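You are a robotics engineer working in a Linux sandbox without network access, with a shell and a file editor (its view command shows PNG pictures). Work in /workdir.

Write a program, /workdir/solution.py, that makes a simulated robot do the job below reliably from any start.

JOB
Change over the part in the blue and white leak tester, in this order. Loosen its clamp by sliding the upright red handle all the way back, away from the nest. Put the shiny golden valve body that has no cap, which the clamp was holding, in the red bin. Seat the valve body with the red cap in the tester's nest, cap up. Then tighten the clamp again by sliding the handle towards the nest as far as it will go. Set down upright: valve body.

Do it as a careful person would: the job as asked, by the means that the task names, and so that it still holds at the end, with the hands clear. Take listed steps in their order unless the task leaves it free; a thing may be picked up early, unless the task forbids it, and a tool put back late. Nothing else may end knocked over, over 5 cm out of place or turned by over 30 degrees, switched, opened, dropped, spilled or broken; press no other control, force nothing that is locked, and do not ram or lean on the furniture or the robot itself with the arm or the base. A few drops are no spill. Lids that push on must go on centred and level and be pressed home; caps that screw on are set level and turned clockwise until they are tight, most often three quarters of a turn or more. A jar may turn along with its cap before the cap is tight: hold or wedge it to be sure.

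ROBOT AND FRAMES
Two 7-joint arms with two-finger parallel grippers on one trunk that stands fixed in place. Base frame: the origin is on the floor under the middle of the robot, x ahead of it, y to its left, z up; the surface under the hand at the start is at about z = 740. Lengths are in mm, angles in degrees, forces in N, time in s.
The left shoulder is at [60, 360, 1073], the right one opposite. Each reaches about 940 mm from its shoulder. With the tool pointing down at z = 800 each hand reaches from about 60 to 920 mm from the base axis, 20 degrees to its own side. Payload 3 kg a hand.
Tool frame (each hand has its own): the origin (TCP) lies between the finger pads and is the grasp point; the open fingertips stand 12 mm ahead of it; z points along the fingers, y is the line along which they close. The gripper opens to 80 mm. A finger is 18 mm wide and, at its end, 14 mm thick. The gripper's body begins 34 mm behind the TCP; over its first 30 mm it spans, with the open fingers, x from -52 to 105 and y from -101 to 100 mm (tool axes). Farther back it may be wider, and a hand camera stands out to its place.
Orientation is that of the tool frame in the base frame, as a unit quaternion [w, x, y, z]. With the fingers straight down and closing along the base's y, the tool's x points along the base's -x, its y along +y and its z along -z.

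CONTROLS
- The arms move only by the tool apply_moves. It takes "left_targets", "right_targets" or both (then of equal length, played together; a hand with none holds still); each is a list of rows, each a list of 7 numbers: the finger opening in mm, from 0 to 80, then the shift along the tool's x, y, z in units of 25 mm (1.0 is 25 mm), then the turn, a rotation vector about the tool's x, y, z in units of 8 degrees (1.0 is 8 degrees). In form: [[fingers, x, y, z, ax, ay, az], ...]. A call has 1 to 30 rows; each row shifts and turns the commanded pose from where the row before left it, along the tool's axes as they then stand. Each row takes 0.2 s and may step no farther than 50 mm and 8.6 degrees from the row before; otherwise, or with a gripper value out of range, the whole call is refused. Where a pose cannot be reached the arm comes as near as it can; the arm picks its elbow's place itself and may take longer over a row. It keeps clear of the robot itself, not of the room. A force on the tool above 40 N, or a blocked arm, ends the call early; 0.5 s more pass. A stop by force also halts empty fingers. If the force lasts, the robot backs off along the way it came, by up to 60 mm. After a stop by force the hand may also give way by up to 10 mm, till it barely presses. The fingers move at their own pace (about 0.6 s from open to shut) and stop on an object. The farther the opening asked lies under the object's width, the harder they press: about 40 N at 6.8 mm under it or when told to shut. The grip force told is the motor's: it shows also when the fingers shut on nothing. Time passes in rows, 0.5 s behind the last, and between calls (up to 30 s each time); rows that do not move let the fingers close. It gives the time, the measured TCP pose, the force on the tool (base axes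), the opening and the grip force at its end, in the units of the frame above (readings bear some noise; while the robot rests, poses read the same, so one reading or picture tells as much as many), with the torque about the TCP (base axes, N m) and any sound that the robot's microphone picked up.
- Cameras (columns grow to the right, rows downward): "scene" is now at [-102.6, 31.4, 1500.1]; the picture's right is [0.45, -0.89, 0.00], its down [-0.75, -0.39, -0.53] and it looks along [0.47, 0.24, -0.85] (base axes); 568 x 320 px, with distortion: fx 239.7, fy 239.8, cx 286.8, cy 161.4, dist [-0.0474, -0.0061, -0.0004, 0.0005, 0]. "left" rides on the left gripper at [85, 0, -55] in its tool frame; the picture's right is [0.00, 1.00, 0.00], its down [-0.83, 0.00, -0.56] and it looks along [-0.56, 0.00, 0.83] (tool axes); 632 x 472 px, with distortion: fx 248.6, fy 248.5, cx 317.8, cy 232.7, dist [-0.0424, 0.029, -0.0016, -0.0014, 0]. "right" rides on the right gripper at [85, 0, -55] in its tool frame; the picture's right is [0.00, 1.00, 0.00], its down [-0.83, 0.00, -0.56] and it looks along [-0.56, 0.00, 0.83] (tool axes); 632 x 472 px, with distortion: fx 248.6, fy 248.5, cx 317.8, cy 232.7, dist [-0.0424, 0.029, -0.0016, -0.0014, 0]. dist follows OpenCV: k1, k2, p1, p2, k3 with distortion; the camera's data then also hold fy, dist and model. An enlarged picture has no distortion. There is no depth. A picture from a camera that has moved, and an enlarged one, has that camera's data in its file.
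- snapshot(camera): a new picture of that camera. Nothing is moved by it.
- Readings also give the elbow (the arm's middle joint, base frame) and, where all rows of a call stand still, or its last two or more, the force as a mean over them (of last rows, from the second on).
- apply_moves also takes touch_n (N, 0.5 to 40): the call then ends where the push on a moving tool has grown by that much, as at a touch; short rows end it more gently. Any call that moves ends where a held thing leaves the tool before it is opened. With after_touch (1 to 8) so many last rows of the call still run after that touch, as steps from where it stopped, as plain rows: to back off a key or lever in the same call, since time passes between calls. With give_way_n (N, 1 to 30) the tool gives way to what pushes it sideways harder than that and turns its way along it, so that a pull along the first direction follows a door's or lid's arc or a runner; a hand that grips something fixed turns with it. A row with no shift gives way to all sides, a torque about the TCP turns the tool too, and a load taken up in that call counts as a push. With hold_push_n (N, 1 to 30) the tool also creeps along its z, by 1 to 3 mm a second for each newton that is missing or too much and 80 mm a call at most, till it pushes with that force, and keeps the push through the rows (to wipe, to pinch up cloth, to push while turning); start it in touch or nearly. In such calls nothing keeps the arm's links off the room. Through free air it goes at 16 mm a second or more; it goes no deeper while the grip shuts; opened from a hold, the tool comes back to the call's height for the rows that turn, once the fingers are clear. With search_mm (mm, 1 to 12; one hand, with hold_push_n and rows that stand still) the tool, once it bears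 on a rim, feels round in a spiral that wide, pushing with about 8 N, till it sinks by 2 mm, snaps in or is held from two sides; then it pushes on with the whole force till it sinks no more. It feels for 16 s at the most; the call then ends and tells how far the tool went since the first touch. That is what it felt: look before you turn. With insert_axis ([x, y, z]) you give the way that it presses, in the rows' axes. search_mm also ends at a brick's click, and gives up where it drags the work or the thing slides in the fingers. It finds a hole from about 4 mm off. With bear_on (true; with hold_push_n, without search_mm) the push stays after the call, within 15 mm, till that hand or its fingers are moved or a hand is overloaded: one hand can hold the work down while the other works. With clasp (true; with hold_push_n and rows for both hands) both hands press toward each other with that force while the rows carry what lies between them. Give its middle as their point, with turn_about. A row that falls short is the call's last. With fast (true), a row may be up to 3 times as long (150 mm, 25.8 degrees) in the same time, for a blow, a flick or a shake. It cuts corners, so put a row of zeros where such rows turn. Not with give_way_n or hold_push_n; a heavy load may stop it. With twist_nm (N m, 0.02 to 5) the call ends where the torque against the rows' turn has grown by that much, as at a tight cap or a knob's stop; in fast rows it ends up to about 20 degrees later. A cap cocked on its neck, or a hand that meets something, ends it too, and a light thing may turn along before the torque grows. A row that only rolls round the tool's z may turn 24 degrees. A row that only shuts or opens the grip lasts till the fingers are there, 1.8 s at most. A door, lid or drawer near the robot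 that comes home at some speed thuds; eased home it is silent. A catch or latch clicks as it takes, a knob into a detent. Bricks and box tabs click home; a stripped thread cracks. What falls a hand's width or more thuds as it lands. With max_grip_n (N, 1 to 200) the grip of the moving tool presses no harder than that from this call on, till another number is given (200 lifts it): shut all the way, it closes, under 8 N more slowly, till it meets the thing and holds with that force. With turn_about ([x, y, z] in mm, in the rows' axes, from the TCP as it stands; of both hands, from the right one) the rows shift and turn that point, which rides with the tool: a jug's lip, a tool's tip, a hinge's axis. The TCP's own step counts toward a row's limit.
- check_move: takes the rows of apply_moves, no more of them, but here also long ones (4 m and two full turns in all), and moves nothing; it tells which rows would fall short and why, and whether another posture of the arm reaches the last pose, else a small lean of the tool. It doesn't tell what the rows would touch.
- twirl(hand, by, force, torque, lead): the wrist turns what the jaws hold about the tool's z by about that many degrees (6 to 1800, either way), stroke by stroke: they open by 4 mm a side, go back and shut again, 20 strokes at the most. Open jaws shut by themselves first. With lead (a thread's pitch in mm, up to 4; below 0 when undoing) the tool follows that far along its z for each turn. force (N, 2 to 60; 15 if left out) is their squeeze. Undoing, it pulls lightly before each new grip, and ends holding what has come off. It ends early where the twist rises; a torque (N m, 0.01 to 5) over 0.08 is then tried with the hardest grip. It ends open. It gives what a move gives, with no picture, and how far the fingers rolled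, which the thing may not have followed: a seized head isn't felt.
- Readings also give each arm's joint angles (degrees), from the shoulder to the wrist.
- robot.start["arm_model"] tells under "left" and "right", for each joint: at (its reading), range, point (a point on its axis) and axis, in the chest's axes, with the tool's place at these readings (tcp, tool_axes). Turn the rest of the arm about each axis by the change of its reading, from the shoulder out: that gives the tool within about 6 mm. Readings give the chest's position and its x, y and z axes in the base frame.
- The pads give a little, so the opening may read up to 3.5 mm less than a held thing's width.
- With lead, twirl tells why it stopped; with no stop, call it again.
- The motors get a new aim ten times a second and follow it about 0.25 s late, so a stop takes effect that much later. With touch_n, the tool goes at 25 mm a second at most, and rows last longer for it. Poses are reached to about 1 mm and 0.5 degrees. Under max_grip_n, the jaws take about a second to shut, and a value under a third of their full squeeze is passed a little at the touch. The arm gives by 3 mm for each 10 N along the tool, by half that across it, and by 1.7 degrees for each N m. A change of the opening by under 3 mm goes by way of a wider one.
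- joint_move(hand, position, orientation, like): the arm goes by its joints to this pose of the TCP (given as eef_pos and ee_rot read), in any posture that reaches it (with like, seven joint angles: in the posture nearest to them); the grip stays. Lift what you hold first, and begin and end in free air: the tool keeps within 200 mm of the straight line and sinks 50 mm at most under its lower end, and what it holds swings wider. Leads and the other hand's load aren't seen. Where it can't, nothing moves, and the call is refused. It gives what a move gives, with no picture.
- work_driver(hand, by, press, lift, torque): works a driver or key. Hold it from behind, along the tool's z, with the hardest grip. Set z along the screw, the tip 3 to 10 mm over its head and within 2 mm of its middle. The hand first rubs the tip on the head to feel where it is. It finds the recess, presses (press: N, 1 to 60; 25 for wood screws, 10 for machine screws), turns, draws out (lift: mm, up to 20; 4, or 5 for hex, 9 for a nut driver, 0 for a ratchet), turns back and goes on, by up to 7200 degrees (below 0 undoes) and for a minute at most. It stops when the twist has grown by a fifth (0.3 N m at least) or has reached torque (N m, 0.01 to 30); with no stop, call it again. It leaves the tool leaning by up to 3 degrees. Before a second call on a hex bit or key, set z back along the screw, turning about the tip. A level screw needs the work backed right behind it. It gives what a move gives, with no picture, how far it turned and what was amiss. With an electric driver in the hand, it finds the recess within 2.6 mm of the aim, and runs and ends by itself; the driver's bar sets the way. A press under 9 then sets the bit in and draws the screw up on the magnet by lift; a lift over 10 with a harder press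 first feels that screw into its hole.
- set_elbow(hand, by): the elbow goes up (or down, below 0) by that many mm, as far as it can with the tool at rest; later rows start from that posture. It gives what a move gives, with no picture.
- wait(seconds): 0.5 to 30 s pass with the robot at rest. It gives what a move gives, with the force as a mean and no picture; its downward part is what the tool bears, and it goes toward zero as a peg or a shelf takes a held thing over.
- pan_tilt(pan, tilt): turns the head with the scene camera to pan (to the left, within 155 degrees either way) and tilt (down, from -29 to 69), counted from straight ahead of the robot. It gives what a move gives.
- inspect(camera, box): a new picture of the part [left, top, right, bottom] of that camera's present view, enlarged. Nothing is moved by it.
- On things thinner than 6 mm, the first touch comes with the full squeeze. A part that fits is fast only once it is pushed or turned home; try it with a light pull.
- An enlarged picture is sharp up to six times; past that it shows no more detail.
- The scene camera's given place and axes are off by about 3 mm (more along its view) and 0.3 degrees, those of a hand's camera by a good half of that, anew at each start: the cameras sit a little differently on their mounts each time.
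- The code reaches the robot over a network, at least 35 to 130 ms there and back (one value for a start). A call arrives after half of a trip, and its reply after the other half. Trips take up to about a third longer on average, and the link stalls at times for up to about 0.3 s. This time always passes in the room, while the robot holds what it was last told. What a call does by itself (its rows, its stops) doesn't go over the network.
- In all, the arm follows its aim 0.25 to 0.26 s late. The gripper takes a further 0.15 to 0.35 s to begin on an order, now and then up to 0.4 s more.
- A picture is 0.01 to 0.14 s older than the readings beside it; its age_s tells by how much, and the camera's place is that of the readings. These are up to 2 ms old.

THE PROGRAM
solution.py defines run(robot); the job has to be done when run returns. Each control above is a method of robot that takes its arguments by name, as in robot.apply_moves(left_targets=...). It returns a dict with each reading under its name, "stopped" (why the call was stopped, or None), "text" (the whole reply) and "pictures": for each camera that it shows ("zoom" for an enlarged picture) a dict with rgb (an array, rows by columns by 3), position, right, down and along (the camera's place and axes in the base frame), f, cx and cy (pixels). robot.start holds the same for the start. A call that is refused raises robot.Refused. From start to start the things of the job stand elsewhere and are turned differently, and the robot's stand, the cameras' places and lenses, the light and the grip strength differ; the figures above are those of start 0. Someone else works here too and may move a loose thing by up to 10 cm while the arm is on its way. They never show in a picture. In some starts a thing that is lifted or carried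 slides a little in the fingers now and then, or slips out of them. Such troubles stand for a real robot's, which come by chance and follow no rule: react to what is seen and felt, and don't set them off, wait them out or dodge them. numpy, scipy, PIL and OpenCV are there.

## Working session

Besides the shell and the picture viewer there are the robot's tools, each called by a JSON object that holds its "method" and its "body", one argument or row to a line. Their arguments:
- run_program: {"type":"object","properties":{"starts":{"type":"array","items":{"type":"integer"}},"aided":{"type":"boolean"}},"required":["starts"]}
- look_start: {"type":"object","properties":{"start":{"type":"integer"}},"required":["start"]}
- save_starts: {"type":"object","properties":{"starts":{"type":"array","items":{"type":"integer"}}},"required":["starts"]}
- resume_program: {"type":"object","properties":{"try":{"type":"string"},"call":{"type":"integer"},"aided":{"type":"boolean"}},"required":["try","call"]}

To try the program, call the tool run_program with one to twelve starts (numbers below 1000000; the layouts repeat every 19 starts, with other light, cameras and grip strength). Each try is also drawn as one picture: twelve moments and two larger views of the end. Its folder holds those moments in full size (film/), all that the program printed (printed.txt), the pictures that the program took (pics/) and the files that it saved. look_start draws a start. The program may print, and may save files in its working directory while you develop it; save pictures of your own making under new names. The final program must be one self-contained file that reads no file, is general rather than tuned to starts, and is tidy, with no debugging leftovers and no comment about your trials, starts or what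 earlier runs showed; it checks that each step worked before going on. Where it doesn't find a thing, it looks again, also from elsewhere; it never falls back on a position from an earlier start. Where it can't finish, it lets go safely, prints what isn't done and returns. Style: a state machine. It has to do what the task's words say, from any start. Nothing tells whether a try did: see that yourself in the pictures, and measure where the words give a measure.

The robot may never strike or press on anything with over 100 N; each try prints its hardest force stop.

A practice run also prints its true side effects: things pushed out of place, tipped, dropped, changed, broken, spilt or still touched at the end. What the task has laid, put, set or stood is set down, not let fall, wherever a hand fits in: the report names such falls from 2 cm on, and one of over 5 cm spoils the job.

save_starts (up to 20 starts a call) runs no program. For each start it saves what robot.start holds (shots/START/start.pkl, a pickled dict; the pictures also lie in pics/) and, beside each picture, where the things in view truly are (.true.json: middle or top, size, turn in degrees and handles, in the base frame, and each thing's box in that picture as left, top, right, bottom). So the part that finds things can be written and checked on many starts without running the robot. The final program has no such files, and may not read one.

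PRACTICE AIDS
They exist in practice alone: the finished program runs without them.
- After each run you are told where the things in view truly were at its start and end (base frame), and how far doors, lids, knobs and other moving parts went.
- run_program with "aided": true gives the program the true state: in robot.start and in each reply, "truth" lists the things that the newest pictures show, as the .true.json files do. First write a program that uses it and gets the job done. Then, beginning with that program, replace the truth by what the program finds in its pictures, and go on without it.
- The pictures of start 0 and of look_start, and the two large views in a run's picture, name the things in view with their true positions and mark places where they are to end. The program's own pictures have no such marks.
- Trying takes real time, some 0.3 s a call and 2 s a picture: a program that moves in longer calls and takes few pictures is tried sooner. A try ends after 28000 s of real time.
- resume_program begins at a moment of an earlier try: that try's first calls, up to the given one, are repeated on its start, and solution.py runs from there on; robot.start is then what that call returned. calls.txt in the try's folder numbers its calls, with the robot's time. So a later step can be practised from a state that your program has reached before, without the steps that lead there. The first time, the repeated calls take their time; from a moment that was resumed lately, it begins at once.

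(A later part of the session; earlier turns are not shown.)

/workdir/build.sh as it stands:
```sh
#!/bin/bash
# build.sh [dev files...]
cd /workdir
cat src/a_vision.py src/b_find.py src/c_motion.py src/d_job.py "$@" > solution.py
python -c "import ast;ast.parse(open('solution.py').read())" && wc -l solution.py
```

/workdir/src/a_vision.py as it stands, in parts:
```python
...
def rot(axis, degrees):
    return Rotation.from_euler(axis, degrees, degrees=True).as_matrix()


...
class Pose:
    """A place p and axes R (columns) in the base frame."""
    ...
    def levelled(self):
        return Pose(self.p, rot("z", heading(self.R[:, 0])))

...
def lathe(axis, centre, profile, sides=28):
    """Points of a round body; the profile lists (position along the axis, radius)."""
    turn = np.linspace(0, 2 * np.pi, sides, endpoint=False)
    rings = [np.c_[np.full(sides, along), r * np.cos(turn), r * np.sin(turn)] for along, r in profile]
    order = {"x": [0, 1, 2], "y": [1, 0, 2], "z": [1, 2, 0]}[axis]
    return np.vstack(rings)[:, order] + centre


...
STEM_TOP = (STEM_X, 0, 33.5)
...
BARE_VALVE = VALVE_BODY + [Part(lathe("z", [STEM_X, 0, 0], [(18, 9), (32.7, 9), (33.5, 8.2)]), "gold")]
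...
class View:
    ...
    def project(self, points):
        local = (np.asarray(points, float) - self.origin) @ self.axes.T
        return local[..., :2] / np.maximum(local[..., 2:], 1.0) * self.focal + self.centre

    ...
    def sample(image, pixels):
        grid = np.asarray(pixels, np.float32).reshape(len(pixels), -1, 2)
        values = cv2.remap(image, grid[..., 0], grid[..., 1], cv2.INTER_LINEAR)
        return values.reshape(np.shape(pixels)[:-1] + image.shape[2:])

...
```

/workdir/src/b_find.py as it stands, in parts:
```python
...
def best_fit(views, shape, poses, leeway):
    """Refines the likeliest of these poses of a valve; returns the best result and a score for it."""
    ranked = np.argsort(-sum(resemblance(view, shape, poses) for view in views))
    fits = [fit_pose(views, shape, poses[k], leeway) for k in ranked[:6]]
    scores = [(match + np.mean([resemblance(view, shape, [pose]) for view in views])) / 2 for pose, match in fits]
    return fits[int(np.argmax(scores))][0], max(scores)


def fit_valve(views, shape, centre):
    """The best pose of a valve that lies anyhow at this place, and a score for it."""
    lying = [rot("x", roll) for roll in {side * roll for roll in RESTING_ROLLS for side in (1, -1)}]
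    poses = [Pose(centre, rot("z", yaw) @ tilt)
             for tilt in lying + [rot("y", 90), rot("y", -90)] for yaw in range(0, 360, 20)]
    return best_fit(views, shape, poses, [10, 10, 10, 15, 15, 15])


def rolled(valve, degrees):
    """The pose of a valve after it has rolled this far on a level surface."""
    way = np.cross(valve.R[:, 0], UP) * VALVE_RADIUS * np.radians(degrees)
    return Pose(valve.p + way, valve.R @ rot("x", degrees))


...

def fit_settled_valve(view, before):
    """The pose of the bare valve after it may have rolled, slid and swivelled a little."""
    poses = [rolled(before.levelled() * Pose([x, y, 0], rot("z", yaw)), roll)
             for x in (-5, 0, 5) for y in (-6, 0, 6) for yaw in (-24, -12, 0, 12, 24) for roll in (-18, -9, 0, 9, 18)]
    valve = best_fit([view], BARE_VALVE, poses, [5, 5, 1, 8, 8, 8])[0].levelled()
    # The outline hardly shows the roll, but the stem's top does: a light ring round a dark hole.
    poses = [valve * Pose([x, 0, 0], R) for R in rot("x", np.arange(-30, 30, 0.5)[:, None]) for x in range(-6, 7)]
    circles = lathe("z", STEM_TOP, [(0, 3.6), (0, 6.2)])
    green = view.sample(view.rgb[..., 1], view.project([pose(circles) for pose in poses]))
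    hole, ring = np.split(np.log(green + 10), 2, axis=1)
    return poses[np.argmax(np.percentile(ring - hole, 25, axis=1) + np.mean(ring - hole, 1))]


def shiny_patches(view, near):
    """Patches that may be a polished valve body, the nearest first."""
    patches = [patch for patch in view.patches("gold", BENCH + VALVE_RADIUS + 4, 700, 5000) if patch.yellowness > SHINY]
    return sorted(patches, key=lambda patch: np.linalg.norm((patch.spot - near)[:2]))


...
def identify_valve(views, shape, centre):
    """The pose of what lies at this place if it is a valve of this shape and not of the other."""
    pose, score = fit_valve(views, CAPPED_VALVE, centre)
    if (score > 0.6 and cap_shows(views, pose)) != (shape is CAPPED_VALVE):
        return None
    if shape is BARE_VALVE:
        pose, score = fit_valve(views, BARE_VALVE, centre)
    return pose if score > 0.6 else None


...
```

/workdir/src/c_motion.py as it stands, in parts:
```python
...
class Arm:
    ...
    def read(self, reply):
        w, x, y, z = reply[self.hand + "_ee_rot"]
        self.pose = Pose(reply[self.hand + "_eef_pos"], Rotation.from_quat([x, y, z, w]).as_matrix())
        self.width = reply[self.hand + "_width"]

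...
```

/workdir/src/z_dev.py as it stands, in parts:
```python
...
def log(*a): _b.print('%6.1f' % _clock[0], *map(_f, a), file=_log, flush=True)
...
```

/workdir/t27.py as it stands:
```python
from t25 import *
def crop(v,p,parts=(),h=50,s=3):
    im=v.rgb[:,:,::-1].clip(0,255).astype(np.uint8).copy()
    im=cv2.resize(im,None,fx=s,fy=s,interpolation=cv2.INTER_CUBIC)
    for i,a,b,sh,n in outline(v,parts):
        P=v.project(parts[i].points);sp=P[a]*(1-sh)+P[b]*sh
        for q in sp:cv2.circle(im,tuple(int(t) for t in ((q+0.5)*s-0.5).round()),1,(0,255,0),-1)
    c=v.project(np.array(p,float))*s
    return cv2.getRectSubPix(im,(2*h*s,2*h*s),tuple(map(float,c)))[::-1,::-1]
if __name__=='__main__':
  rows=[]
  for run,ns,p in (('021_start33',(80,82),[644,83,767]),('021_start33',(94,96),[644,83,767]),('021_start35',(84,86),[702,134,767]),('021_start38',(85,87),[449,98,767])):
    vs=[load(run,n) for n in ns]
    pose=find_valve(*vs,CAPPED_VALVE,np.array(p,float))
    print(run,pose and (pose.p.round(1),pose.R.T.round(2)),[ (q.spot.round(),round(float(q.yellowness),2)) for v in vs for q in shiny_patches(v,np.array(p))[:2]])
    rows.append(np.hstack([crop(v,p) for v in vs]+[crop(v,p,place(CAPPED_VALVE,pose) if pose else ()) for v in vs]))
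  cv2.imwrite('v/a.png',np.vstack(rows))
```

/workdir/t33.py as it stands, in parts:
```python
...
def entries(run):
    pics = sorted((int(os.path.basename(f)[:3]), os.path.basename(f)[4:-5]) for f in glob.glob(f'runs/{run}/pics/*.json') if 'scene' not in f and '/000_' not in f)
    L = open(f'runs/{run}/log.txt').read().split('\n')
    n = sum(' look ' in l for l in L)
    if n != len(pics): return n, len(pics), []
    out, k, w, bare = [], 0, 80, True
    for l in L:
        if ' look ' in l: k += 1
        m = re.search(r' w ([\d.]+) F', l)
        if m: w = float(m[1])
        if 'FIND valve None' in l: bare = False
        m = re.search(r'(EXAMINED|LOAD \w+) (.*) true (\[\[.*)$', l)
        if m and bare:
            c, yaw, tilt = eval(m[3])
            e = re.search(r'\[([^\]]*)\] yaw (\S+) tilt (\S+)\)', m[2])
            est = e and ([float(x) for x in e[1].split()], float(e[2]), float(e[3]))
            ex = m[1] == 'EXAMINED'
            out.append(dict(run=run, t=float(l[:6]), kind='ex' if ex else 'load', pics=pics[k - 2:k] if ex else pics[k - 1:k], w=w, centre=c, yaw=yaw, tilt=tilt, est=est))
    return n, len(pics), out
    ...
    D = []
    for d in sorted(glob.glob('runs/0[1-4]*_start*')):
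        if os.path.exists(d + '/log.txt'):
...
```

{"method": "run_program", "body": {
  "starts": [68,52,62,63,64,66,67,57],
  "aided": true
}}

```text
start 68: the program ran to its end; ended at 86 s after 58 calls; force stops 0; side effects: none; picture: runs/052_start68/film.png
truly, at the start (base frame, mm): tester clamp middle [740.0, -5.0, 811.0], slid to 27.0 (shut 0.0, open 35.0); cracked valve body middle [740.0, 85.0, 795.0], turned -90.0 degrees; scrap bin middle [637.0, -143.0, 770.0], turned -90.0 degrees; capped valve body middle [400.0, 30.0, 767.0], turned -90.0 degrees; leak tester nest top [740.0, 85.0, 768.0], turned -90.0 degrees; press lever middle [812.0, -290.0, 1095.0], turned to -0.0 degrees (shut 0.0, open 100.0); press ram middle [800.0, -240.0, 966.0], slid to 0.0 (shut 0.0, open 42.0); air valve lever middle [850.0, 74.0, 924.0], turned to 0.0 degrees (shut 0.0, open 90.0); marking punch middle [800.0, -240.0, 867.0], slid to -0.0 (shut 0.0, open 5.0); rework bin middle [530.0, -300.0, 770.0], turned -88.0 degrees; finished parts tray middle [555.0, 150.0, 750.0], turned -90.0 degrees; brass valve blank middle [595.0, 350.0, 771.0], turned -88.0 degrees; test button middle [850.0, -20.0, 897.0], slid to -0.0 (shut 0.0, open 4.0); sponge middle [530.0, -480.0, 756.0]; bench scale tare button middle [739.0, 375.0, 759.0], slid to -0.0 (shut 0.0, open 2.0); brush switch middle [747.0, -480.0, 780.0], turned to -30.0 degrees (shut -30.0, open 30.0)
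truly, at the end (base frame, mm): tester clamp middle [740.0, -32.0, 811.0], slid to 0.0 (shut 0.0, open 35.0); cracked valve body middle [633.0, -135.0, 771.0], turned -176.0 degrees; scrap bin middle [637.0, -143.0, 770.0], turned -90.0 degrees; capped valve body middle [400.0, 30.0, 767.0], turned -90.0 degrees; leak tester nest top [740.0, 85.0, 768.0], turned -90.0 degrees; press ram middle [800.0, -240.0, 966.0], slid to 0.0 (shut 0.0, open 42.0); test button middle [850.0, -20.0, 897.0], slid to -0.0 (shut 0.0, open 4.0); press lever middle [812.0, -290.0, 1095.0], turned to -0.0 degrees (shut 0.0, open 100.0); rework bin middle [530.0, -300.0, 770.0], turned -88.0 degrees; small spray bottle trigger middle [295.0, -720.0, 920.0], turned to -0.0 degrees (shut 0.0, open 20.0); red dust cap middle [400.0, 24.0, 791.0], turned -90.0 degrees; finished parts tray middle [555.0, 150.0, 750.0], turned -90.0 degrees; small spray bottle middle [300.0, -690.0, 852.0], turned 80.0 degrees; brush switch middle [747.0, -480.0, 780.0], turned to -30.0 degrees (shut -30.0, open 30.0); sponge middle [530.0, -480.0, 756.0]; deburring brush middle [870.0, -480.0, 883.0], turned to 0.0 degrees (shut 0.0, open 360.0)
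truly, parts that move: tester clamp slides from 0 (shut) to 35 (open) mm: 27 at the start, -0 to 27 on the way, 0 at the end; press lever turns from 0 (shut) to 100 (open) degrees: -0 at the start, -0 to -0 on the way, -0 at the end; press ram slides from 0 (shut) to 42 (open) mm: 0 at the start, 0 to 0 on the way, 0 at the end; air valve lever turns from 0 (shut) to 90 (open) degrees: 0 at the start, 0 to 0 on the way, 0 at the end; marking punch slides from 0 (shut) to 5 (open) mm: -0 at the start, -0 to -0 on the way, -0 at the end; test button slides from 0 (shut) to 4 (open) mm: -0 at the start, -0 to -0 on the way, -0 at the end; bench scale tare button slides from 0 (shut) to 2 (open) mm: -0 at the start, -0 to -0 on the way, -0 at the end; brush switch turns from -30 (shut) to 30 (open) degrees: -30 at the start, -30 to -30 on the way, -30 at the end
INJECTED ROLL 6.4
Not done: seat the capped valve body in the nest; tighten the clamp

start 52: the program ran to its end; ended at 87 s after 54 calls; force stops 0; side effects: none; picture: runs/052_start52/film.png
truly, at the start (base frame, mm): tester clamp middle [740.0, 45.0, 811.0], slid to 27.0 (shut 0.0, open 35.0); cracked valve body middle [740.0, 135.0, 795.0], turned -90.0 degrees; scrap bin middle [524.0, -37.0, 770.0], turned 9.0 degrees; capped valve body middle [400.0, 80.0, 767.0], turned -90.0 degrees; leak tester nest top [740.0, 135.0, 768.0], turned -90.0 degrees; press lever middle [812.0, -240.0, 1095.0], turned to -0.0 degrees (shut 0.0, open 100.0); press ram middle [800.0, -190.0, 966.0], slid to 0.0 (shut 0.0, open 42.0); marking punch middle [800.0, -190.0, 867.0], slid to -0.0 (shut 0.0, open 5.0); rework bin middle [530.0, -250.0, 770.0], turned -88.0 degrees; deburring brush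 middle [870.0, -430.0, 883.0], turned to 0.0 degrees (shut 0.0, open 360.0); brush switch middle [747.0, -430.0, 780.0], turned to -30.0 degrees (shut -30.0, open 30.0); finished parts tray middle [555.0, 200.0, 750.0], turned -90.0 degrees; brass valve blank middle [595.0, 400.0, 771.0], turned -88.0 degrees; sponge middle [530.0, -430.0, 756.0]; red dust cap middle [400.0, 74.0, 791.0], turned -90.0 degrees; brass valve blank middle [525.0, 470.0, 771.0], turned -96.0 degrees
truly, at the end (base frame, mm): tester clamp middle [740.0, 18.0, 811.0], slid to 0.0 (shut 0.0, open 35.0); cracked valve body middle [525.0, -36.0, 771.0], turned -120.0 degrees; scrap bin middle [524.0, -37.0, 770.0], turned 9.0 degrees; capped valve body middle [400.0, 80.0, 767.0], turned -90.0 degrees; leak tester nest top [740.0, 135.0, 768.0], turned -90.0 degrees; red dust cap middle [400.0, 74.0, 791.0], turned -90.0 degrees; press ram middle [800.0, -190.0, 966.0], slid to 0.0 (shut 0.0, open 42.0); rework bin middle [530.0, -250.0, 770.0], turned -88.0 degrees; marking punch middle [800.0, -190.0, 867.0], slid to -0.0 (shut 0.0, open 5.0); test button middle [850.0, 30.0, 897.0], slid to -0.0 (shut 0.0, open 4.0); small spray bottle trigger middle [295.0, -670.0, 920.0], turned to -0.0 degrees (shut 0.0, open 20.0); finished parts tray middle [555.0, 200.0, 750.0], turned -90.0 degrees; air valve lever middle [850.0, 124.0, 924.0], turned to 0.0 degrees (shut 0.0, open 90.0); small spray bottle middle [300.0, -640.0, 852.0], turned 80.0 degrees; press lever middle [812.0, -240.0, 1095.0], turned to -0.0 degrees (shut 0.0, open 100.0); sponge middle [530.0, -430.0, 756.0]
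truly, parts that move: tester clamp slides from 0 (shut) to 35 (open) mm: 27 at the start, -0 to 27.6 on the way, 0 at the end; press lever turns from 0 (shut) to 100 (open) degrees: -0 at the start, -0 to -0 on the way, -0 at the end; press ram slides from 0 (shut) to 42 (open) mm: 0 at the start, 0 to 0 on the way, 0 at the end; marking punch slides from 0 (shut) to 5 (open) mm: -0 at the start, -0 to -0 on the way, -0 at the end; deburring brush turns from 0 (shut) to 360 (open) degrees: 0 at the start, 0 to 0 on the way, 0 at the end; brush switch turns from -30 (shut) to 30 (open) degrees: -30 at the start, -30 to -30 on the way, -30 at the end; air valve lever turns from 0 (shut) to 90 (open) degrees: 0 at the start, 0 to 0 on the way, 0 at the end; test button slides from 0 (shut) to 4 (open) mm: -0 at the start, -0 to -0 on the way, -0 at the end
INJECTED ROLL -3.0
Not done: seat the capped valve body in the nest; tighten the clamp

start 62: the program ran to its end; ended at 77 s after 52 calls; force stops 0; side effects: none; picture: runs/052_start62/film.png
truly, at the start (base frame, mm): tester clamp middle [740.0, 45.0, 811.0], slid to 27.0 (shut 0.0, open 35.0); cracked valve body middle [740.0, 135.0, 795.0], turned -90.0 degrees; scrap bin middle [432.0, -77.0, 770.0], turned 86.0 degrees; capped valve body middle [400.0, 80.0, 767.0], turned -90.0 degrees; leak tester nest top [740.0, 135.0, 768.0], turned -90.0 degrees; rework bin middle [530.0, -250.0, 770.0], turned -88.0 degrees; press lever middle [812.0, -240.0, 1095.0], turned to -0.0 degrees (shut 0.0, open 100.0); press ram middle [800.0, -190.0, 966.0], slid to 0.0 (shut 0.0, open 42.0); sponge middle [530.0, -430.0, 756.0]; air valve lever middle [850.0, 124.0, 924.0], turned to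 0.0 degrees (shut 0.0, open 90.0); finished parts tray middle [555.0, 200.0, 750.0], turned -90.0 degrees; marking punch middle [800.0, -190.0, 867.0], slid to -0.0 (shut 0.0, open 5.0); red dust cap middle [400.0, 74.0, 791.0], turned -90.0 degrees; brass valve blank middle [595.0, 400.0, 771.0], turned -88.0 degrees; brush switch middle [747.0, -430.0, 780.0], turned to -30.0 degrees (shut -30.0, open 30.0); brass valve blank middle [525.0, 470.0, 771.0], turned -96.0 degrees
truly, at the end (base frame, mm): tester clamp middle [740.0, 18.0, 811.0], slid to -0.0 (shut 0.0, open 35.0); cracked valve body middle [433.0, -72.0, 771.0], turned 0.0 degrees; scrap bin middle [432.0, -77.0, 770.0], turned 86.0 degrees; capped valve body middle [400.0, 80.0, 767.0], turned -90.0 degrees; leak tester nest top [740.0, 135.0, 768.0], turned -90.0 degrees; red dust cap middle [400.0, 74.0, 791.0], turned -90.0 degrees; rework bin middle [530.0, -250.0, 770.0], turned -88.0 degrees; small spray bottle trigger middle [295.0, -670.0, 920.0], turned to -0.0 degrees (shut 0.0, open 20.0); finished parts tray middle [555.0, 200.0, 750.0], turned -90.0 degrees; press ram middle [800.0, -190.0, 966.0], slid to 0.0 (shut 0.0, open 42.0); marking punch middle [800.0, -190.0, 867.0], slid to -0.0 (shut 0.0, open 5.0); small spray bottle middle [300.0, -640.0, 852.0], turned 80.0 degrees; test button middle [850.0, 30.0, 897.0], slid to -0.0 (shut 0.0, open 4.0); sponge middle [530.0, -430.0, 756.0]; oil jug middle [620.0, -615.0, 812.0], turned 10.0 degrees; press lever middle [812.0, -240.0, 1095.0], turned to -0.0 degrees (shut 0.0, open 100.0)
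truly, parts that move: tester clamp slides from 0 (shut) to 35 (open) mm: 27 at the start, -0 to 28 on the way, -0 at the end; press lever turns from 0 (shut) to 100 (open) degrees: -0 at the start, -0 to -0 on the way, -0 at the end; press ram slides from 0 (shut) to 42 (open) mm: 0 at the start, 0 to 0 on the way, 0 at the end; air valve lever turns from 0 (shut) to 90 (open) degrees: 0 at the start, 0 to 0 on the way, 0 at the end; marking punch slides from 0 (shut) to 5 (open) mm: -0 at the start, -0 to -0 on the way, -0 at the end; brush switch turns from -30 (shut) to 30 (open) degrees: -30 at the start, -30 to -30 on the way, -30 at the end; small spray bottle trigger turns from 0 (shut) to 20 (open) degrees: -0 at the start, -0 to -0 on the way, -0 at the end; test button slides from 0 (shut) to 4 (open) mm: -0 at the start, -0 to -0 on the way, -0 at the end
INJECTED ROLL -2.9
Not done: seat the capped valve body in the nest; tighten the clamp

start 63: the program ran to its end; ended at 87 s after 59 calls; force stops 0; side effects: none; picture: runs/052_start63/film.png
truly, at the start (base frame, mm): tester clamp middle [740.0, 45.0, 811.0], slid to 27.0 (shut 0.0, open 35.0); cracked valve body middle [740.0, 135.0, 795.0], turned -90.0 degrees; scrap bin middle [334.0, -53.0, 770.0], turned -154.0 degrees; capped valve body middle [400.0, 80.0, 767.0], turned -90.0 degrees; leak tester nest top [740.0, 135.0, 768.0], turned -90.0 degrees; press lever middle [812.0, -240.0, 1095.0], turned to -0.0 degrees (shut 0.0, open 100.0); press ram middle [800.0, -190.0, 966.0], slid to 0.0 (shut 0.0, open 42.0); rework bin middle [530.0, -250.0, 770.0], turned -88.0 degrees; marking punch middle [800.0, -190.0, 867.0], slid to -0.0 (shut 0.0, open 5.0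); sponge middle [530.0, -430.0, 756.0]; red dust cap middle [400.0, 74.0, 791.0], turned -90.0 degrees; brush switch middle [747.0, -430.0, 780.0], turned to -30.0 degrees (shut -30.0, open 30.0); finished parts tray middle [555.0, 200.0, 750.0], turned -90.0 degrees; deburring brush middle [870.0, -430.0, 883.0], turned to 0.0 degrees (shut 0.0, open 360.0); brass valve blank middle [595.0, 400.0, 771.0], turned -88.0 degrees; air valve lever middle [850.0, 124.0, 924.0], turned to 0.0 degrees (shut 0.0, open 90.0)
truly, at the end (base frame, mm): tester clamp middle [740.0, 18.0, 811.0], slid to -0.0 (shut 0.0, open 35.0); cracked valve body middle [338.0, -56.0, 771.0], turned -118.0 degrees; scrap bin middle [334.0, -53.0, 770.0], turned -154.0 degrees; capped valve body middle [400.0, 80.0, 767.0], turned -90.0 degrees; leak tester nest top [740.0, 135.0, 768.0], turned -90.0 degrees; red dust cap middle [400.0, 74.0, 791.0], turned -90.0 degrees; small spray bottle trigger middle [295.0, -670.0, 920.0], turned to -0.0 degrees (shut 0.0, open 20.0); rework bin middle [530.0, -250.0, 770.0], turned -88.0 degrees; small spray bottle middle [300.0, -640.0, 852.0], turned 80.0 degrees; finished parts tray middle [555.0, 200.0, 750.0], turned -90.0 degrees; sponge middle [530.0, -430.0, 756.0]; oil jug middle [620.0, -615.0, 812.0], turned 10.0 degrees; press ram middle [800.0, -190.0, 966.0], slid to 0.0 (shut 0.0, open 42.0)
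truly, parts that move: tester clamp slides from 0 (shut) to 35 (open) mm: 27 at the start, -0 to 27 on the way, -0 at the end; press lever turns from 0 (shut) to 100 (open) degrees: -0 at the start, -0 to -0 on the way, -0 at the end; press ram slides from 0 (shut) to 42 (open) mm: 0 at the start, 0 to 0 on the way, 0 at the end; marking punch slides from 0 (shut) to 5 (open) mm: -0 at the start, -0 to -0 on the way, -0 at the end; brush switch turns from -30 (shut) to 30 (open) degrees: -30 at the start, -30 to -30 on the way, -30 at the end; deburring brush turns from 0 (shut) to 360 (open) degrees: 0 at the start, 0 to 0 on the way, 0 at the end; air valve lever turns from 0 (shut) to 90 (open) degrees: 0 at the start, 0 to 0 on the way, 0 at the end; test button slides from 0 (shut) to 4 (open) mm: -0 at the start, -0 to -0 on the way, -0 at the end
INJECTED ROLL -8.1
Not done: seat the capped valve body in the nest; tighten the clamp

start 64: the program ran to its end; ended at 86 s after 57 calls; force stops 0; side effects: none; picture: runs/052_start64/film.png
truly, at the start (base frame, mm): tester clamp middle [740.0, -5.0, 811.0], slid to 27.0 (shut 0.0, open 35.0); cracked valve body middle [740.0, 85.0, 795.0], turned -90.0 degrees; scrap bin middle [358.0, -101.0, 770.0], turned 146.0 degrees; capped valve body middle [400.0, 30.0, 767.0], turned -90.0 degrees; leak tester nest top [740.0, 85.0, 768.0], turned -90.0 degrees; press ram middle [800.0, -240.0, 966.0], slid to 0.0 (shut 0.0, open 42.0); press lever middle [812.0, -290.0, 1095.0], turned to -0.0 degrees (shut 0.0, open 100.0); rework bin middle [530.0, -300.0, 770.0], turned -88.0 degrees; air valve lever middle [850.0, 74.0, 924.0], turned to 0.0 degrees (shut 0.0, open 90.0); marking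 punch middle [800.0, -240.0, 867.0], slid to -0.0 (shut 0.0, open 5.0); sponge middle [530.0, -480.0, 756.0]; test button middle [850.0, -20.0, 897.0], slid to -0.0 (shut 0.0, open 4.0); brush switch middle [747.0, -480.0, 780.0], turned to -30.0 degrees (shut -30.0, open 30.0); brass valve blank middle [595.0, 350.0, 771.0], turned -88.0 degrees; finished parts tray middle [555.0, 150.0, 750.0], turned -90.0 degrees; bench scale tare button middle [739.0, 375.0, 759.0], slid to -0.0 (shut 0.0, open 2.0)
truly, at the end (base frame, mm): tester clamp middle [740.0, -32.0, 811.0], slid to -0.0 (shut 0.0, open 35.0); cracked valve body middle [368.0, -103.0, 771.0], turned -64.0 degrees; scrap bin middle [358.0, -101.0, 770.0], turned 146.0 degrees; capped valve body middle [400.0, 30.0, 767.0], turned -90.0 degrees; leak tester nest top [740.0, 85.0, 768.0], turned -90.0 degrees; red dust cap middle [400.0, 24.0, 791.0], turned -90.0 degrees; rework bin middle [530.0, -300.0, 770.0], turned -88.0 degrees; small spray bottle trigger middle [295.0, -720.0, 920.0], turned to -0.0 degrees (shut 0.0, open 20.0); finished parts tray middle [555.0, 150.0, 750.0], turned -90.0 degrees; small spray bottle middle [300.0, -690.0, 852.0], turned 80.0 degrees; sponge middle [530.0, -480.0, 756.0]; press ram middle [800.0, -240.0, 966.0], slid to 0.0 (shut 0.0, open 42.0); oil jug middle [620.0, -665.0, 812.0], turned 10.0 degrees; test button middle [850.0, -20.0, 897.0], slid to -0.0 (shut 0.0, open 4.0)
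truly, parts that move: tester clamp slides from 0 (shut) to 35 (open) mm: 27 at the start, -0 to 27 on the way, -0 at the end; press ram slides from 0 (shut) to 42 (open) mm: 0 at the start, 0 to 0 on the way, 0 at the end; press lever turns from 0 (shut) to 100 (open) degrees: -0 at the start, -0 to -0 on the way, -0 at the end; air valve lever turns from 0 (shut) to 90 (open) degrees: 0 at the start, 0 to 0 on the way, 0 at the end; marking punch slides from 0 (shut) to 5 (open) mm: -0 at the start, -0 to -0 on the way, -0 at the end; test button slides from 0 (shut) to 4 (open) mm: -0 at the start, -0 to -0 on the way, -0 at the end; brush switch turns from -30 (shut) to 30 (open) degrees: -30 at the start, -30 to -30 on the way, -30 at the end; bench scale tare button slides from 0 (shut) to 2 (open) mm: -0 at the start, -0 to -0 on the way, -0 at the end
INJECTED ROLL -9.5
Not done: seat the capped valve body in the nest; tighten the clamp

start 66: the program ran to its end; ended at 80 s after 52 calls; force stops 0; side effects: none; picture: runs/052_start66/film.png
truly, at the start (base frame, mm): tester clamp middle [740.0, 95.0, 811.0], slid to 27.0 (shut 0.0, open 35.0); cracked valve body middle [740.0, 185.0, 795.0], turned -90.0 degrees; scrap bin middle [364.0, -79.0, 770.0], turned -115.0 degrees; capped valve body middle [400.0, 130.0, 767.0], turned -90.0 degrees; leak tester nest top [740.0, 185.0, 768.0], turned -90.0 degrees; press lever middle [812.0, -190.0, 1095.0], turned to -0.0 degrees (shut 0.0, open 100.0); press ram middle [800.0, -140.0, 966.0], slid to 0.0 (shut 0.0, open 42.0); marking punch middle [800.0, -140.0, 867.0], slid to -0.0 (shut 0.0, open 5.0); rework bin middle [530.0, -200.0, 770.0], turned -88.0 degrees; air valve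 lever middle [850.0, 174.0, 924.0], turned to 0.0 degrees (shut 0.0, open 90.0); finished parts tray middle [555.0, 250.0, 750.0], turned -90.0 degrees; sponge middle [530.0, -380.0, 756.0]; brass valve blank middle [595.0, 450.0, 771.0], turned -88.0 degrees; brush switch middle [747.0, -380.0, 780.0], turned to -30.0 degrees (shut -30.0, open 30.0); red dust cap middle [400.0, 124.0, 791.0], turned -90.0 degrees; deburring brush middle [870.0, -380.0, 883.0], turned to 0.0 degrees (shut 0.0, open 360.0)
truly, at the end (base frame, mm): tester clamp middle [740.0, 68.0, 811.0], slid to -0.0 (shut 0.0, open 35.0); cracked valve body middle [366.0, -83.0, 771.0], turned -119.0 degrees; scrap bin middle [364.0, -79.0, 770.0], turned -115.0 degrees; capped valve body middle [400.0, 130.0, 767.0], turned -90.0 degrees; leak tester nest top [740.0, 185.0, 768.0], turned -90.0 degrees; rework bin middle [530.0, -200.0, 770.0], turned -88.0 degrees; red dust cap middle [400.0, 124.0, 791.0], turned -90.0 degrees; small spray bottle trigger middle [295.0, -620.0, 920.0], turned to -0.0 degrees (shut 0.0, open 20.0); small spray bottle middle [300.0, -590.0, 852.0], turned 80.0 degrees; sponge middle [530.0, -380.0, 756.0]; oil jug middle [620.0, -565.0, 812.0], turned 10.0 degrees; press ram middle [800.0, -140.0, 966.0], slid to 0.0 (shut 0.0, open 42.0); finished parts tray middle [555.0, 250.0, 750.0], turned -90.0 degrees; press lever middle [812.0, -190.0, 1095.0], turned to -0.0 degrees (shut 0.0, open 100.0)
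truly, parts that move: tester clamp slides from 0 (shut) to 35 (open) mm: 27 at the start, -0 to 27 on the way, -0 at the end; press lever turns from 0 (shut) to 100 (open) degrees: -0 at the start, -0 to -0 on the way, -0 at the end; press ram slides from 0 (shut) to 42 (open) mm: 0 at the start, 0 to 0 on the way, 0 at the end; marking punch slides from 0 (shut) to 5 (open) mm: -0 at the start, -0 to -0 on the way, -0 at the end; air valve lever turns from 0 (shut) to 90 (open) degrees: 0 at the start, 0 to 0 on the way, 0 at the end; brush switch turns from -30 (shut) to 30 (open) degrees: -30 at the start, -30 to -30 on the way, -30 at the end; deburring brush turns from 0 (shut) to 360 (open) degrees: 0 at the start, 0 to 0 on the way, 0 at the end; small spray bottle trigger turns from 0 (shut) to 20 (open) degrees: -0 at the start, -0 to -0 on the way, -0 at the end
INJECTED ROLL -3.8
Not done: seat the capped valve body in the nest; tighten the clamp

start 67: the program ran to its end; ended at 77 s after 49 calls; force stops 0; side effects: none; picture: runs/052_start67/film.png
truly, at the start (base frame, mm): tester clamp middle [740.0, 95.0, 811.0], slid to 27.0 (shut 0.0, open 35.0); cracked valve body middle [740.0, 185.0, 795.0], turned -90.0 degrees; scrap bin middle [500.0, -23.0, 770.0], turned 97.0 degrees; capped valve body middle [400.0, 130.0, 767.0], turned -90.0 degrees; leak tester nest top [740.0, 185.0, 768.0], turned -90.0 degrees; brass valve blank middle [595.0, 450.0, 771.0], turned -88.0 degrees; finished parts tray middle [555.0, 250.0, 750.0], turned -90.0 degrees; press lever middle [812.0, -190.0, 1095.0], turned to -0.0 degrees (shut 0.0, open 100.0); brass valve blank middle [525.0, 520.0, 771.0], turned -96.0 degrees; rework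 bin middle [530.0, -200.0, 770.0], turned -88.0 degrees; press ram middle [800.0, -140.0, 966.0], slid to 0.0 (shut 0.0, open 42.0); blank tray middle [560.0, 520.0, 750.0], turned -90.0 degrees; red dust cap middle [400.0, 124.0, 791.0], turned -90.0 degrees; bench scale tare button middle [739.0, 475.0, 759.0], slid to -0.0 (shut 0.0, open 2.0); brass valve blank middle [525.0, 590.0, 771.0], turned -86.0 degrees; air valve lever middle [850.0, 174.0, 924.0], turned to 0.0 degrees (shut 0.0, open 90.0)
truly, at the end (base frame, mm): tester clamp middle [740.0, 68.0, 811.0], slid to -0.0 (shut 0.0, open 35.0); cracked valve body middle [496.0, -22.0, 771.0], turned -119.0 degrees; scrap bin middle [500.0, -23.0, 770.0], turned 97.0 degrees; capped valve body middle [400.0, 130.0, 767.0], turned -90.0 degrees; leak tester nest top [740.0, 185.0, 768.0], turned -90.0 degrees; rework bin middle [530.0, -200.0, 770.0], turned -88.0 degrees; red dust cap middle [400.0, 124.0, 791.0], turned -90.0 degrees; small spray bottle trigger middle [295.0, -620.0, 920.0], turned to -0.0 degrees (shut 0.0, open 20.0); press ram middle [800.0, -140.0, 966.0], slid to 0.0 (shut 0.0, open 42.0); marking punch middle [800.0, -140.0, 867.0], slid to -0.0 (shut 0.0, open 5.0); test button middle [850.0, 80.0, 897.0], slid to -0.0 (shut 0.0, open 4.0); small spray bottle middle [300.0, -590.0, 852.0], turned 80.0 degrees; finished parts tray middle [555.0, 250.0, 750.0], turned -90.0 degrees; press lever middle [812.0, -190.0, 1095.0], turned to -0.0 degrees (shut 0.0, open 100.0); air valve lever middle [850.0, 174.0, 924.0], turned to 0.0 degrees (shut 0.0, open 90.0); oil jug middle [620.0, -565.0, 812.0], turned 10.0 degrees
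truly, parts that move: tester clamp slides from 0 (shut) to 35 (open) mm: 27 at the start, -0 to 27.1 on the way, -0 at the end; press lever turns from 0 (shut) to 100 (open) degrees: -0 at the start, -0 to -0 on the way, -0 at the end; press ram slides from 0 (shut) to 42 (open) mm: 0 at the start, 0 to 0 on the way, 0 at the end; bench scale tare button slides from 0 (shut) to 2 (open) mm: -0 at the start, -0 to -0 on the way, -0 at the end; air valve lever turns from 0 (shut) to 90 (open) degrees: 0 at the start, 0 to 0 on the way, 0 at the end; small spray bottle trigger turns from 0 (shut) to 20 (open) degrees: -0 at the start, -0 to -0 on the way, -0 at the end; marking punch slides from 0 (shut) to 5 (open) mm: -0 at the start, -0 to -0 on the way, -0 at the end; test button slides from 0 (shut) to 4 (open) mm: -0 at the start, -0 to -0 on the way, -0 at the end
INJECTED ROLL 4.0
Not done: seat the capped valve body in the nest; tighten the clamp

start 57: the program ran to its end; ended at 86 s after 56 calls; force stops 0; side effects: none; picture: runs/052_start57/film.png
truly, at the start (base frame, mm): tester clamp middle [790.0, 95.0, 811.0], slid to 27.0 (shut 0.0, open 35.0); cracked valve body middle [790.0, 185.0, 795.0], turned -90.0 degrees; scrap bin middle [522.0, -14.0, 770.0], turned 132.0 degrees; capped valve body middle [450.0, 130.0, 767.0], turned -90.0 degrees; leak tester nest top [790.0, 185.0, 768.0], turned -90.0 degrees; press lever middle [862.0, -190.0, 1095.0], turned to -0.0 degrees (shut 0.0, open 100.0); press ram middle [850.0, -140.0, 966.0], slid to 0.0 (shut 0.0, open 42.0); marking punch middle [850.0, -140.0, 867.0], slid to -0.0 (shut 0.0, open 5.0); rework bin middle [580.0, -200.0, 770.0], turned -88.0 degrees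; brass valve blank middle [645.0, 450.0, 771.0], turned -88.0 degrees; finished parts tray middle [605.0, 250.0, 750.0], turned -90.0 degrees; red dust cap middle [450.0, 124.0, 791.0], turned -90.0 degrees; brass valve blank middle [575.0, 520.0, 771.0], turned -96.0 degrees; sponge middle [580.0, -380.0, 756.0]; blank tray middle [610.0, 520.0, 750.0], turned -90.0 degrees; air valve lever middle [900.0, 174.0, 924.0], turned to 0.0 degrees (shut 0.0, open 90.0)
truly, at the end (base frame, mm): tester clamp middle [790.0, 68.0, 811.0], slid to -0.0 (shut 0.0, open 35.0); cracked valve body middle [529.0, -13.0, 771.0], turned -62.0 degrees; scrap bin middle [522.0, -14.0, 770.0], turned 132.0 degrees; capped valve body middle [450.0, 130.0, 767.0], turned -90.0 degrees; leak tester nest top [790.0, 185.0, 768.0], turned -90.0 degrees; red dust cap middle [450.0, 124.0, 791.0], turned -90.0 degrees; small spray bottle trigger middle [345.0, -620.0, 920.0], turned to -0.0 degrees (shut 0.0, open 20.0); rework bin middle [580.0, -200.0, 770.0], turned -88.0 degrees; press ram middle [850.0, -140.0, 966.0], slid to 0.0 (shut 0.0, open 42.0); marking punch middle [850.0, -140.0, 867.0], slid to -0.0 (shut 0.0, open 5.0); small spray bottle middle [350.0, -590.0, 852.0], turned 80.0 degrees; finished parts tray middle [605.0, 250.0, 750.0], turned -90.0 degrees; test button middle [900.0, 80.0, 897.0], slid to -0.0 (shut 0.0, open 4.0); air valve lever middle [900.0, 174.0, 924.0], turned to 0.0 degrees (shut 0.0, open 90.0); press lever middle [862.0, -190.0, 1095.0], turned to -0.0 degrees (shut 0.0, open 100.0); sponge middle [580.0, -380.0, 756.0]
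truly, parts that move: tester clamp slides from 0 (shut) to 35 (open) mm: 27 at the start, -0 to 27 on the way, -0 at the end; press lever turns from 0 (shut) to 100 (open) degrees: -0 at the start, -0 to -0 on the way, -0 at the end; press ram slides from 0 (shut) to 42 (open) mm: 0 at the start, 0 to 0 on the way, 0 at the end; marking punch slides from 0 (shut) to 5 (open) mm: -0 at the start, -0 to -0 on the way, -0 at the end; air valve lever turns from 0 (shut) to 90 (open) degrees: 0 at the start, 0 to 0 on the way, 0 at the end; small spray bottle trigger turns from 0 (shut) to 20 (open) degrees: -0 at the start, -0 to -0 on the way, -0 at the end; test button slides from 0 (shut) to 4 (open) mm: -0 at the start, -0 to -0 on the way, -0 at the end; bench scale tare button slides from 0 (shut) to 2 (open) mm: -0 at the start, -0 to -0 on the way, -0 at the end
INJECTED ROLL -5.9
Not done: seat the capped valve body in the nest; tighten the clamp
```

```bash
cd /workdir && for d in runs/052*; do echo $d $(grep INJECTED $d/printed.txt); grep -h "BAL look\|EXAMINED" $d/log.txt | tail -n +2 | cut -c1-170; done; cat src/x_resume.py | head -5; ls summ.py; cat summ.py
```

```text
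runs/052_start52 INJECTED ROLL -3.0
  74.3     BAL look 13 stem 1.1 -1.5 roll 0.0 ([524.4 -36.6 765.1] yaw -119.9 tilt 0.0) true [[525.00, -36.00, 771.00], -120.00, 0]
  86.9     EXAMINED ([525.3 -35.8 764.9] yaw -120.3 tilt 1.3) true [[525.00, -36.00, 771.00], -120.00, 0]
runs/052_start57 INJECTED ROLL -5.9
  69.6     BAL look 12 stem -2.6 4.8 roll 0.5 ([528.8 -13.1 764.8] yaw -61.5 tilt 0.5) true [[529.00, -13.00, 771.00], -62.00, 0]
  74.3     BAL look 13 stem -0.5 -1.0 roll 0.5 ([528.8 -13.5 764.7] yaw -61.6 tilt 0.5) true [[529.00, -13.00, 771.00], -62.00, 0]
  85.7     EXAMINED ([529.1 -14.1 765.7] yaw -61.6 tilt 2.0) true [[529.00, -13.00, 771.00], -62.00, 0]
runs/052_start62 INJECTED ROLL -2.9
  66.6     BAL look 12 stem 0.4 2.5 roll 0.5 ([432.1 -72.1 765.2] yaw 0.0 tilt 0.5) true [[433.00, -72.00, 771.00], 0.00, 0]
  77.3     EXAMINED ([432.8 -72.  765.3] yaw 0.7 tilt 14.9) true [[433.00, -72.00, 771.00], 0.00, 0]
runs/052_start63 INJECTED ROLL -8.1
  71.1     BAL look 12 stem 0.3 -5.0 roll 1.0 ([337.6 -56.6 765.1] yaw -117.8 tilt 1.0) true [[338.00, -56.00, 771.00], -118.00, 0]
  75.8     BAL look 13 stem 0.3 0.2 roll 1.0 ([337.7 -56.5 765.2] yaw -118.1 tilt 1.0) true [[338.00, -56.00, 771.00], -118.00, 0]
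  87.2     EXAMINED ([338.2 -56.4 764.9] yaw -118.2 tilt 1.0) true [[338.00, -56.00, 771.00], -118.00, 0]
runs/052_start64 INJECTED ROLL -9.5
  69.6     BAL look 13 stem -4.7 6.3 roll 1.0 ([ 367.6 -102.1  765.6] yaw -64.5 tilt 1.0) true [[367.00, -103.00, 771.00], -64.00, 1]
  74.2     BAL look 14 stem 0.2 -0.2 roll 0.0 ([ 367.9 -102.   765.7] yaw -63.9 tilt 0.0) true [[368.00, -103.00, 771.00], -64.00, 0]
  85.6     EXAMINED ([ 368.4 -102.5  765.3] yaw -64.5 tilt 1.7) true [[368.00, -103.00, 771.00], -64.00, 0]
runs/052_start66 INJECTED ROLL -3.8
  68.3     BAL look 12 stem 1.4 -3.0 roll 0.5 ([365.2 -84.9 764.9] yaw -118.8 tilt 0.5) true [[366.00, -83.00, 771.00], -119.00, 0]
  79.6     EXAMINED ([366.2 -83.9 764.5] yaw -119.3 tilt 1.0) true [[366.00, -83.00, 771.00], -119.00, 0]
runs/052_start67 INJECTED ROLL 4.0
  64.8     BAL look 12 stem 2.5 3.3 roll 0.0 ([495.3 -22.8 765.7] yaw -119.2 tilt 0.0) true [[496.00, -22.00, 771.00], -119.00, 0]
  76.4     EXAMINED ([496.4 -21.6 764.2] yaw -119.6 tilt 1.0) true [[496.00, -22.00, 771.00], -119.00, 0]
runs/052_start68 INJECTED ROLL 6.4
  70.5     BAL look 12 stem 4.0 6.3 roll 0.0 ([ 632.  -135.5  765. ] yaw -176.0 tilt 0.0) true [[633.00, -135.00, 771.00], -176.00, 0]
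  75.4     BAL look 13 stem 0.7 -0.4 roll 0.5 ([ 631.6 -135.6  765. ] yaw -175.8 tilt 0.5) true [[633.00, -135.00, 771.00], -176.00, 0]
  85.8     EXAMINED ([ 633.1 -135.8  764.5] yaw -176.3 tilt 14.1) true [[633.00, -135.00, 771.00], -176.00, 0]


# ---- development: go on from a moment after the clamp was opened
def _survey(c):
    t = {t['name']: t for t in c.robot.start.get('truth', [])}
summ.py
import json,pickle,sys,glob,os
for s in map(int,sys.argv[1:]):
    T={}
    for c in ['scene','left','right']:
        for t in json.load(open(f'shots/{s}/pics/000_{c}.true.json'))['things']:
            T.setdefault((t['name'],tuple(t.get('centre',t.get('top')))),t)
    d=pickle.load(open(f'shots/{s}/start.pkl','rb'))
    print('==',s,'L',d['left_eef_pos'],d['left_ee_rot'],'R',d['right_eef_pos'],d['head pan, tilt'],d['chest position'])
    for (n,c),t in sorted(T.items()):
        if n in('tester clamp','cracked valve body','scrap bin','capped valve body','leak tester nest','red dust cap','rework bin'):
            print('   ',n,c,{k:v for k,v in t.items() if k in('handles','axis','now','shut_open','yaw','size','tilt')})
    print('    other:',[(n,tuple(int(x) for x in c)) for (n,c) in sorted(T) if n not in('tester clamp','cracked valve body','scrap bin','capped valve body','leak tester nest','red dust cap','rework bin','brass valve blank','marking punch','press ram')])
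```

```bash
cd /workdir && sed -i "s#runs/0\[1-4\]\*_start\*#runs/0[1-9]*_start*#" t33.py && sed -i "s/n = sum(' look ' in l for l in L)/n = sum(' look ' in l and 'BAL' not in l for l in L)/; s/if ' look ' in l: k += 1/if ' look ' in l and 'BAL' not in l: k += 1/" t33.py && python t33.py | tail -1 | tail -c 300; python t35.py
python - <<'E'
s=open('src/b_find.py').read()
old=s[s.index('def fit_settled_valve'):s.index('def shiny_patches')]
new='''def correct_roll(views, valve):
    """A bare valve's outline hardly shows its roll, but the stem's top does: a light ring round a dark hole."""
    poses = [valve * Pose([x, 0, 0], R) for R in rot("x", np.arange(-30, 30, 0.5)[:, None]) for x in range(-6, 7)]
    circles = lathe("z", STEM_TOP, [(0, 3.6), (0, 6.2)])
    spots = np.array([pose(circles) for pose in poses])
    light = np.log([view.sample(view.rgb[..., 1], view.project(spots)) + 10 for view in views])
    hole, ring = np.split(light, 2, axis=2)
    return poses[np.argmax(np.sum(np.percentile(ring - hole, 25, axis=2) + np.mean(ring - hole, 2), 0))]


def fit_settled_valve(view, before):
    """The pose of the bare valve after it may have rolled, slid and swivelled a little."""
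    poses = [rolled(before.levelled() * Pose([x, y, 0], rot("z", yaw)), roll)
             for x in (-5, 0, 5) for y in (-6, 0, 6) for yaw in (-24, -12, 0, 12, 24) for roll in (-18, -9, 0, 9, 18)]
    return correct_roll([view], best_fit([view], BARE_VALVE, poses, [5, 5, 1, 8, 8, 8])[0].levelled())


'''
s=s.replace(old,new)
s=s.replace('''        pose, score = fit_valve(views, BARE_VALVE, centre)
''','''        pose, score = fit_valve(views, BARE_VALVE, centre)
        pose = correct_roll(views, pose) if pose.tilt < 25 else pose
''')
open('src/b_find.py','w').write(s)
E
python t35.py
```

```text
runs/013_start1 35 51; runs/014_start1 0 2; runs/022_start33 33 35; 565 Counter({('load', False): 276, ('ex', True): 131, ('ex', False): 100, ('load', True): 58})
upright n 96 est tilt mean 1.7 max 14.9 none 0 cpu 0.7
tilted n 34 median 4.2  >4: 18  >10: 7 centre>5: 3
1/0 1/2 3/1 3/2 23/14 23/20 55/51 60/43 60/43 60/45 60/50 60/51 60/52 71/65 73/76 84/80 87/91 90/43! 90/52! 90/88 90/92 97/103 113/115 114/116 115/30! 115/62 115/109 115/110 115/116 115/117 115/117 115/117 115/117 115/120
upright n 96 est tilt mean 1.5 max 3.4 none 0 cpu 0.7
tilted n 34 median 3.8  >4: 17  >10: 7 centre>5: 3
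1/1 1/2 3/2 3/2 23/21 23/24 55/51 60/43 60/43 60/45 60/50 60/51 60/52 71/65 73/76 84/80 87/91 90/43! 90/52! 90/88 90/92 97/103 113/115 114/116 115/30! 115/62 115/109 115/110 115/116 115/117 115/117 115/117 115/117 115/120
```

```bash
cd /workdir && ./build.sh && awk 'length>120{print FILENAME": "FNR}' solution.py; python -m pyflakes solution.py 2>&1 | head; grep -n "truth\|open(\|pickle\|start [0-9]" solution.py; cp solution.py v/cand3.py; rm -rf v/src_cand3; cp -r src v/src_cand3
```

```text
1201 solution.py
python3.13: No module named pyflakes
```

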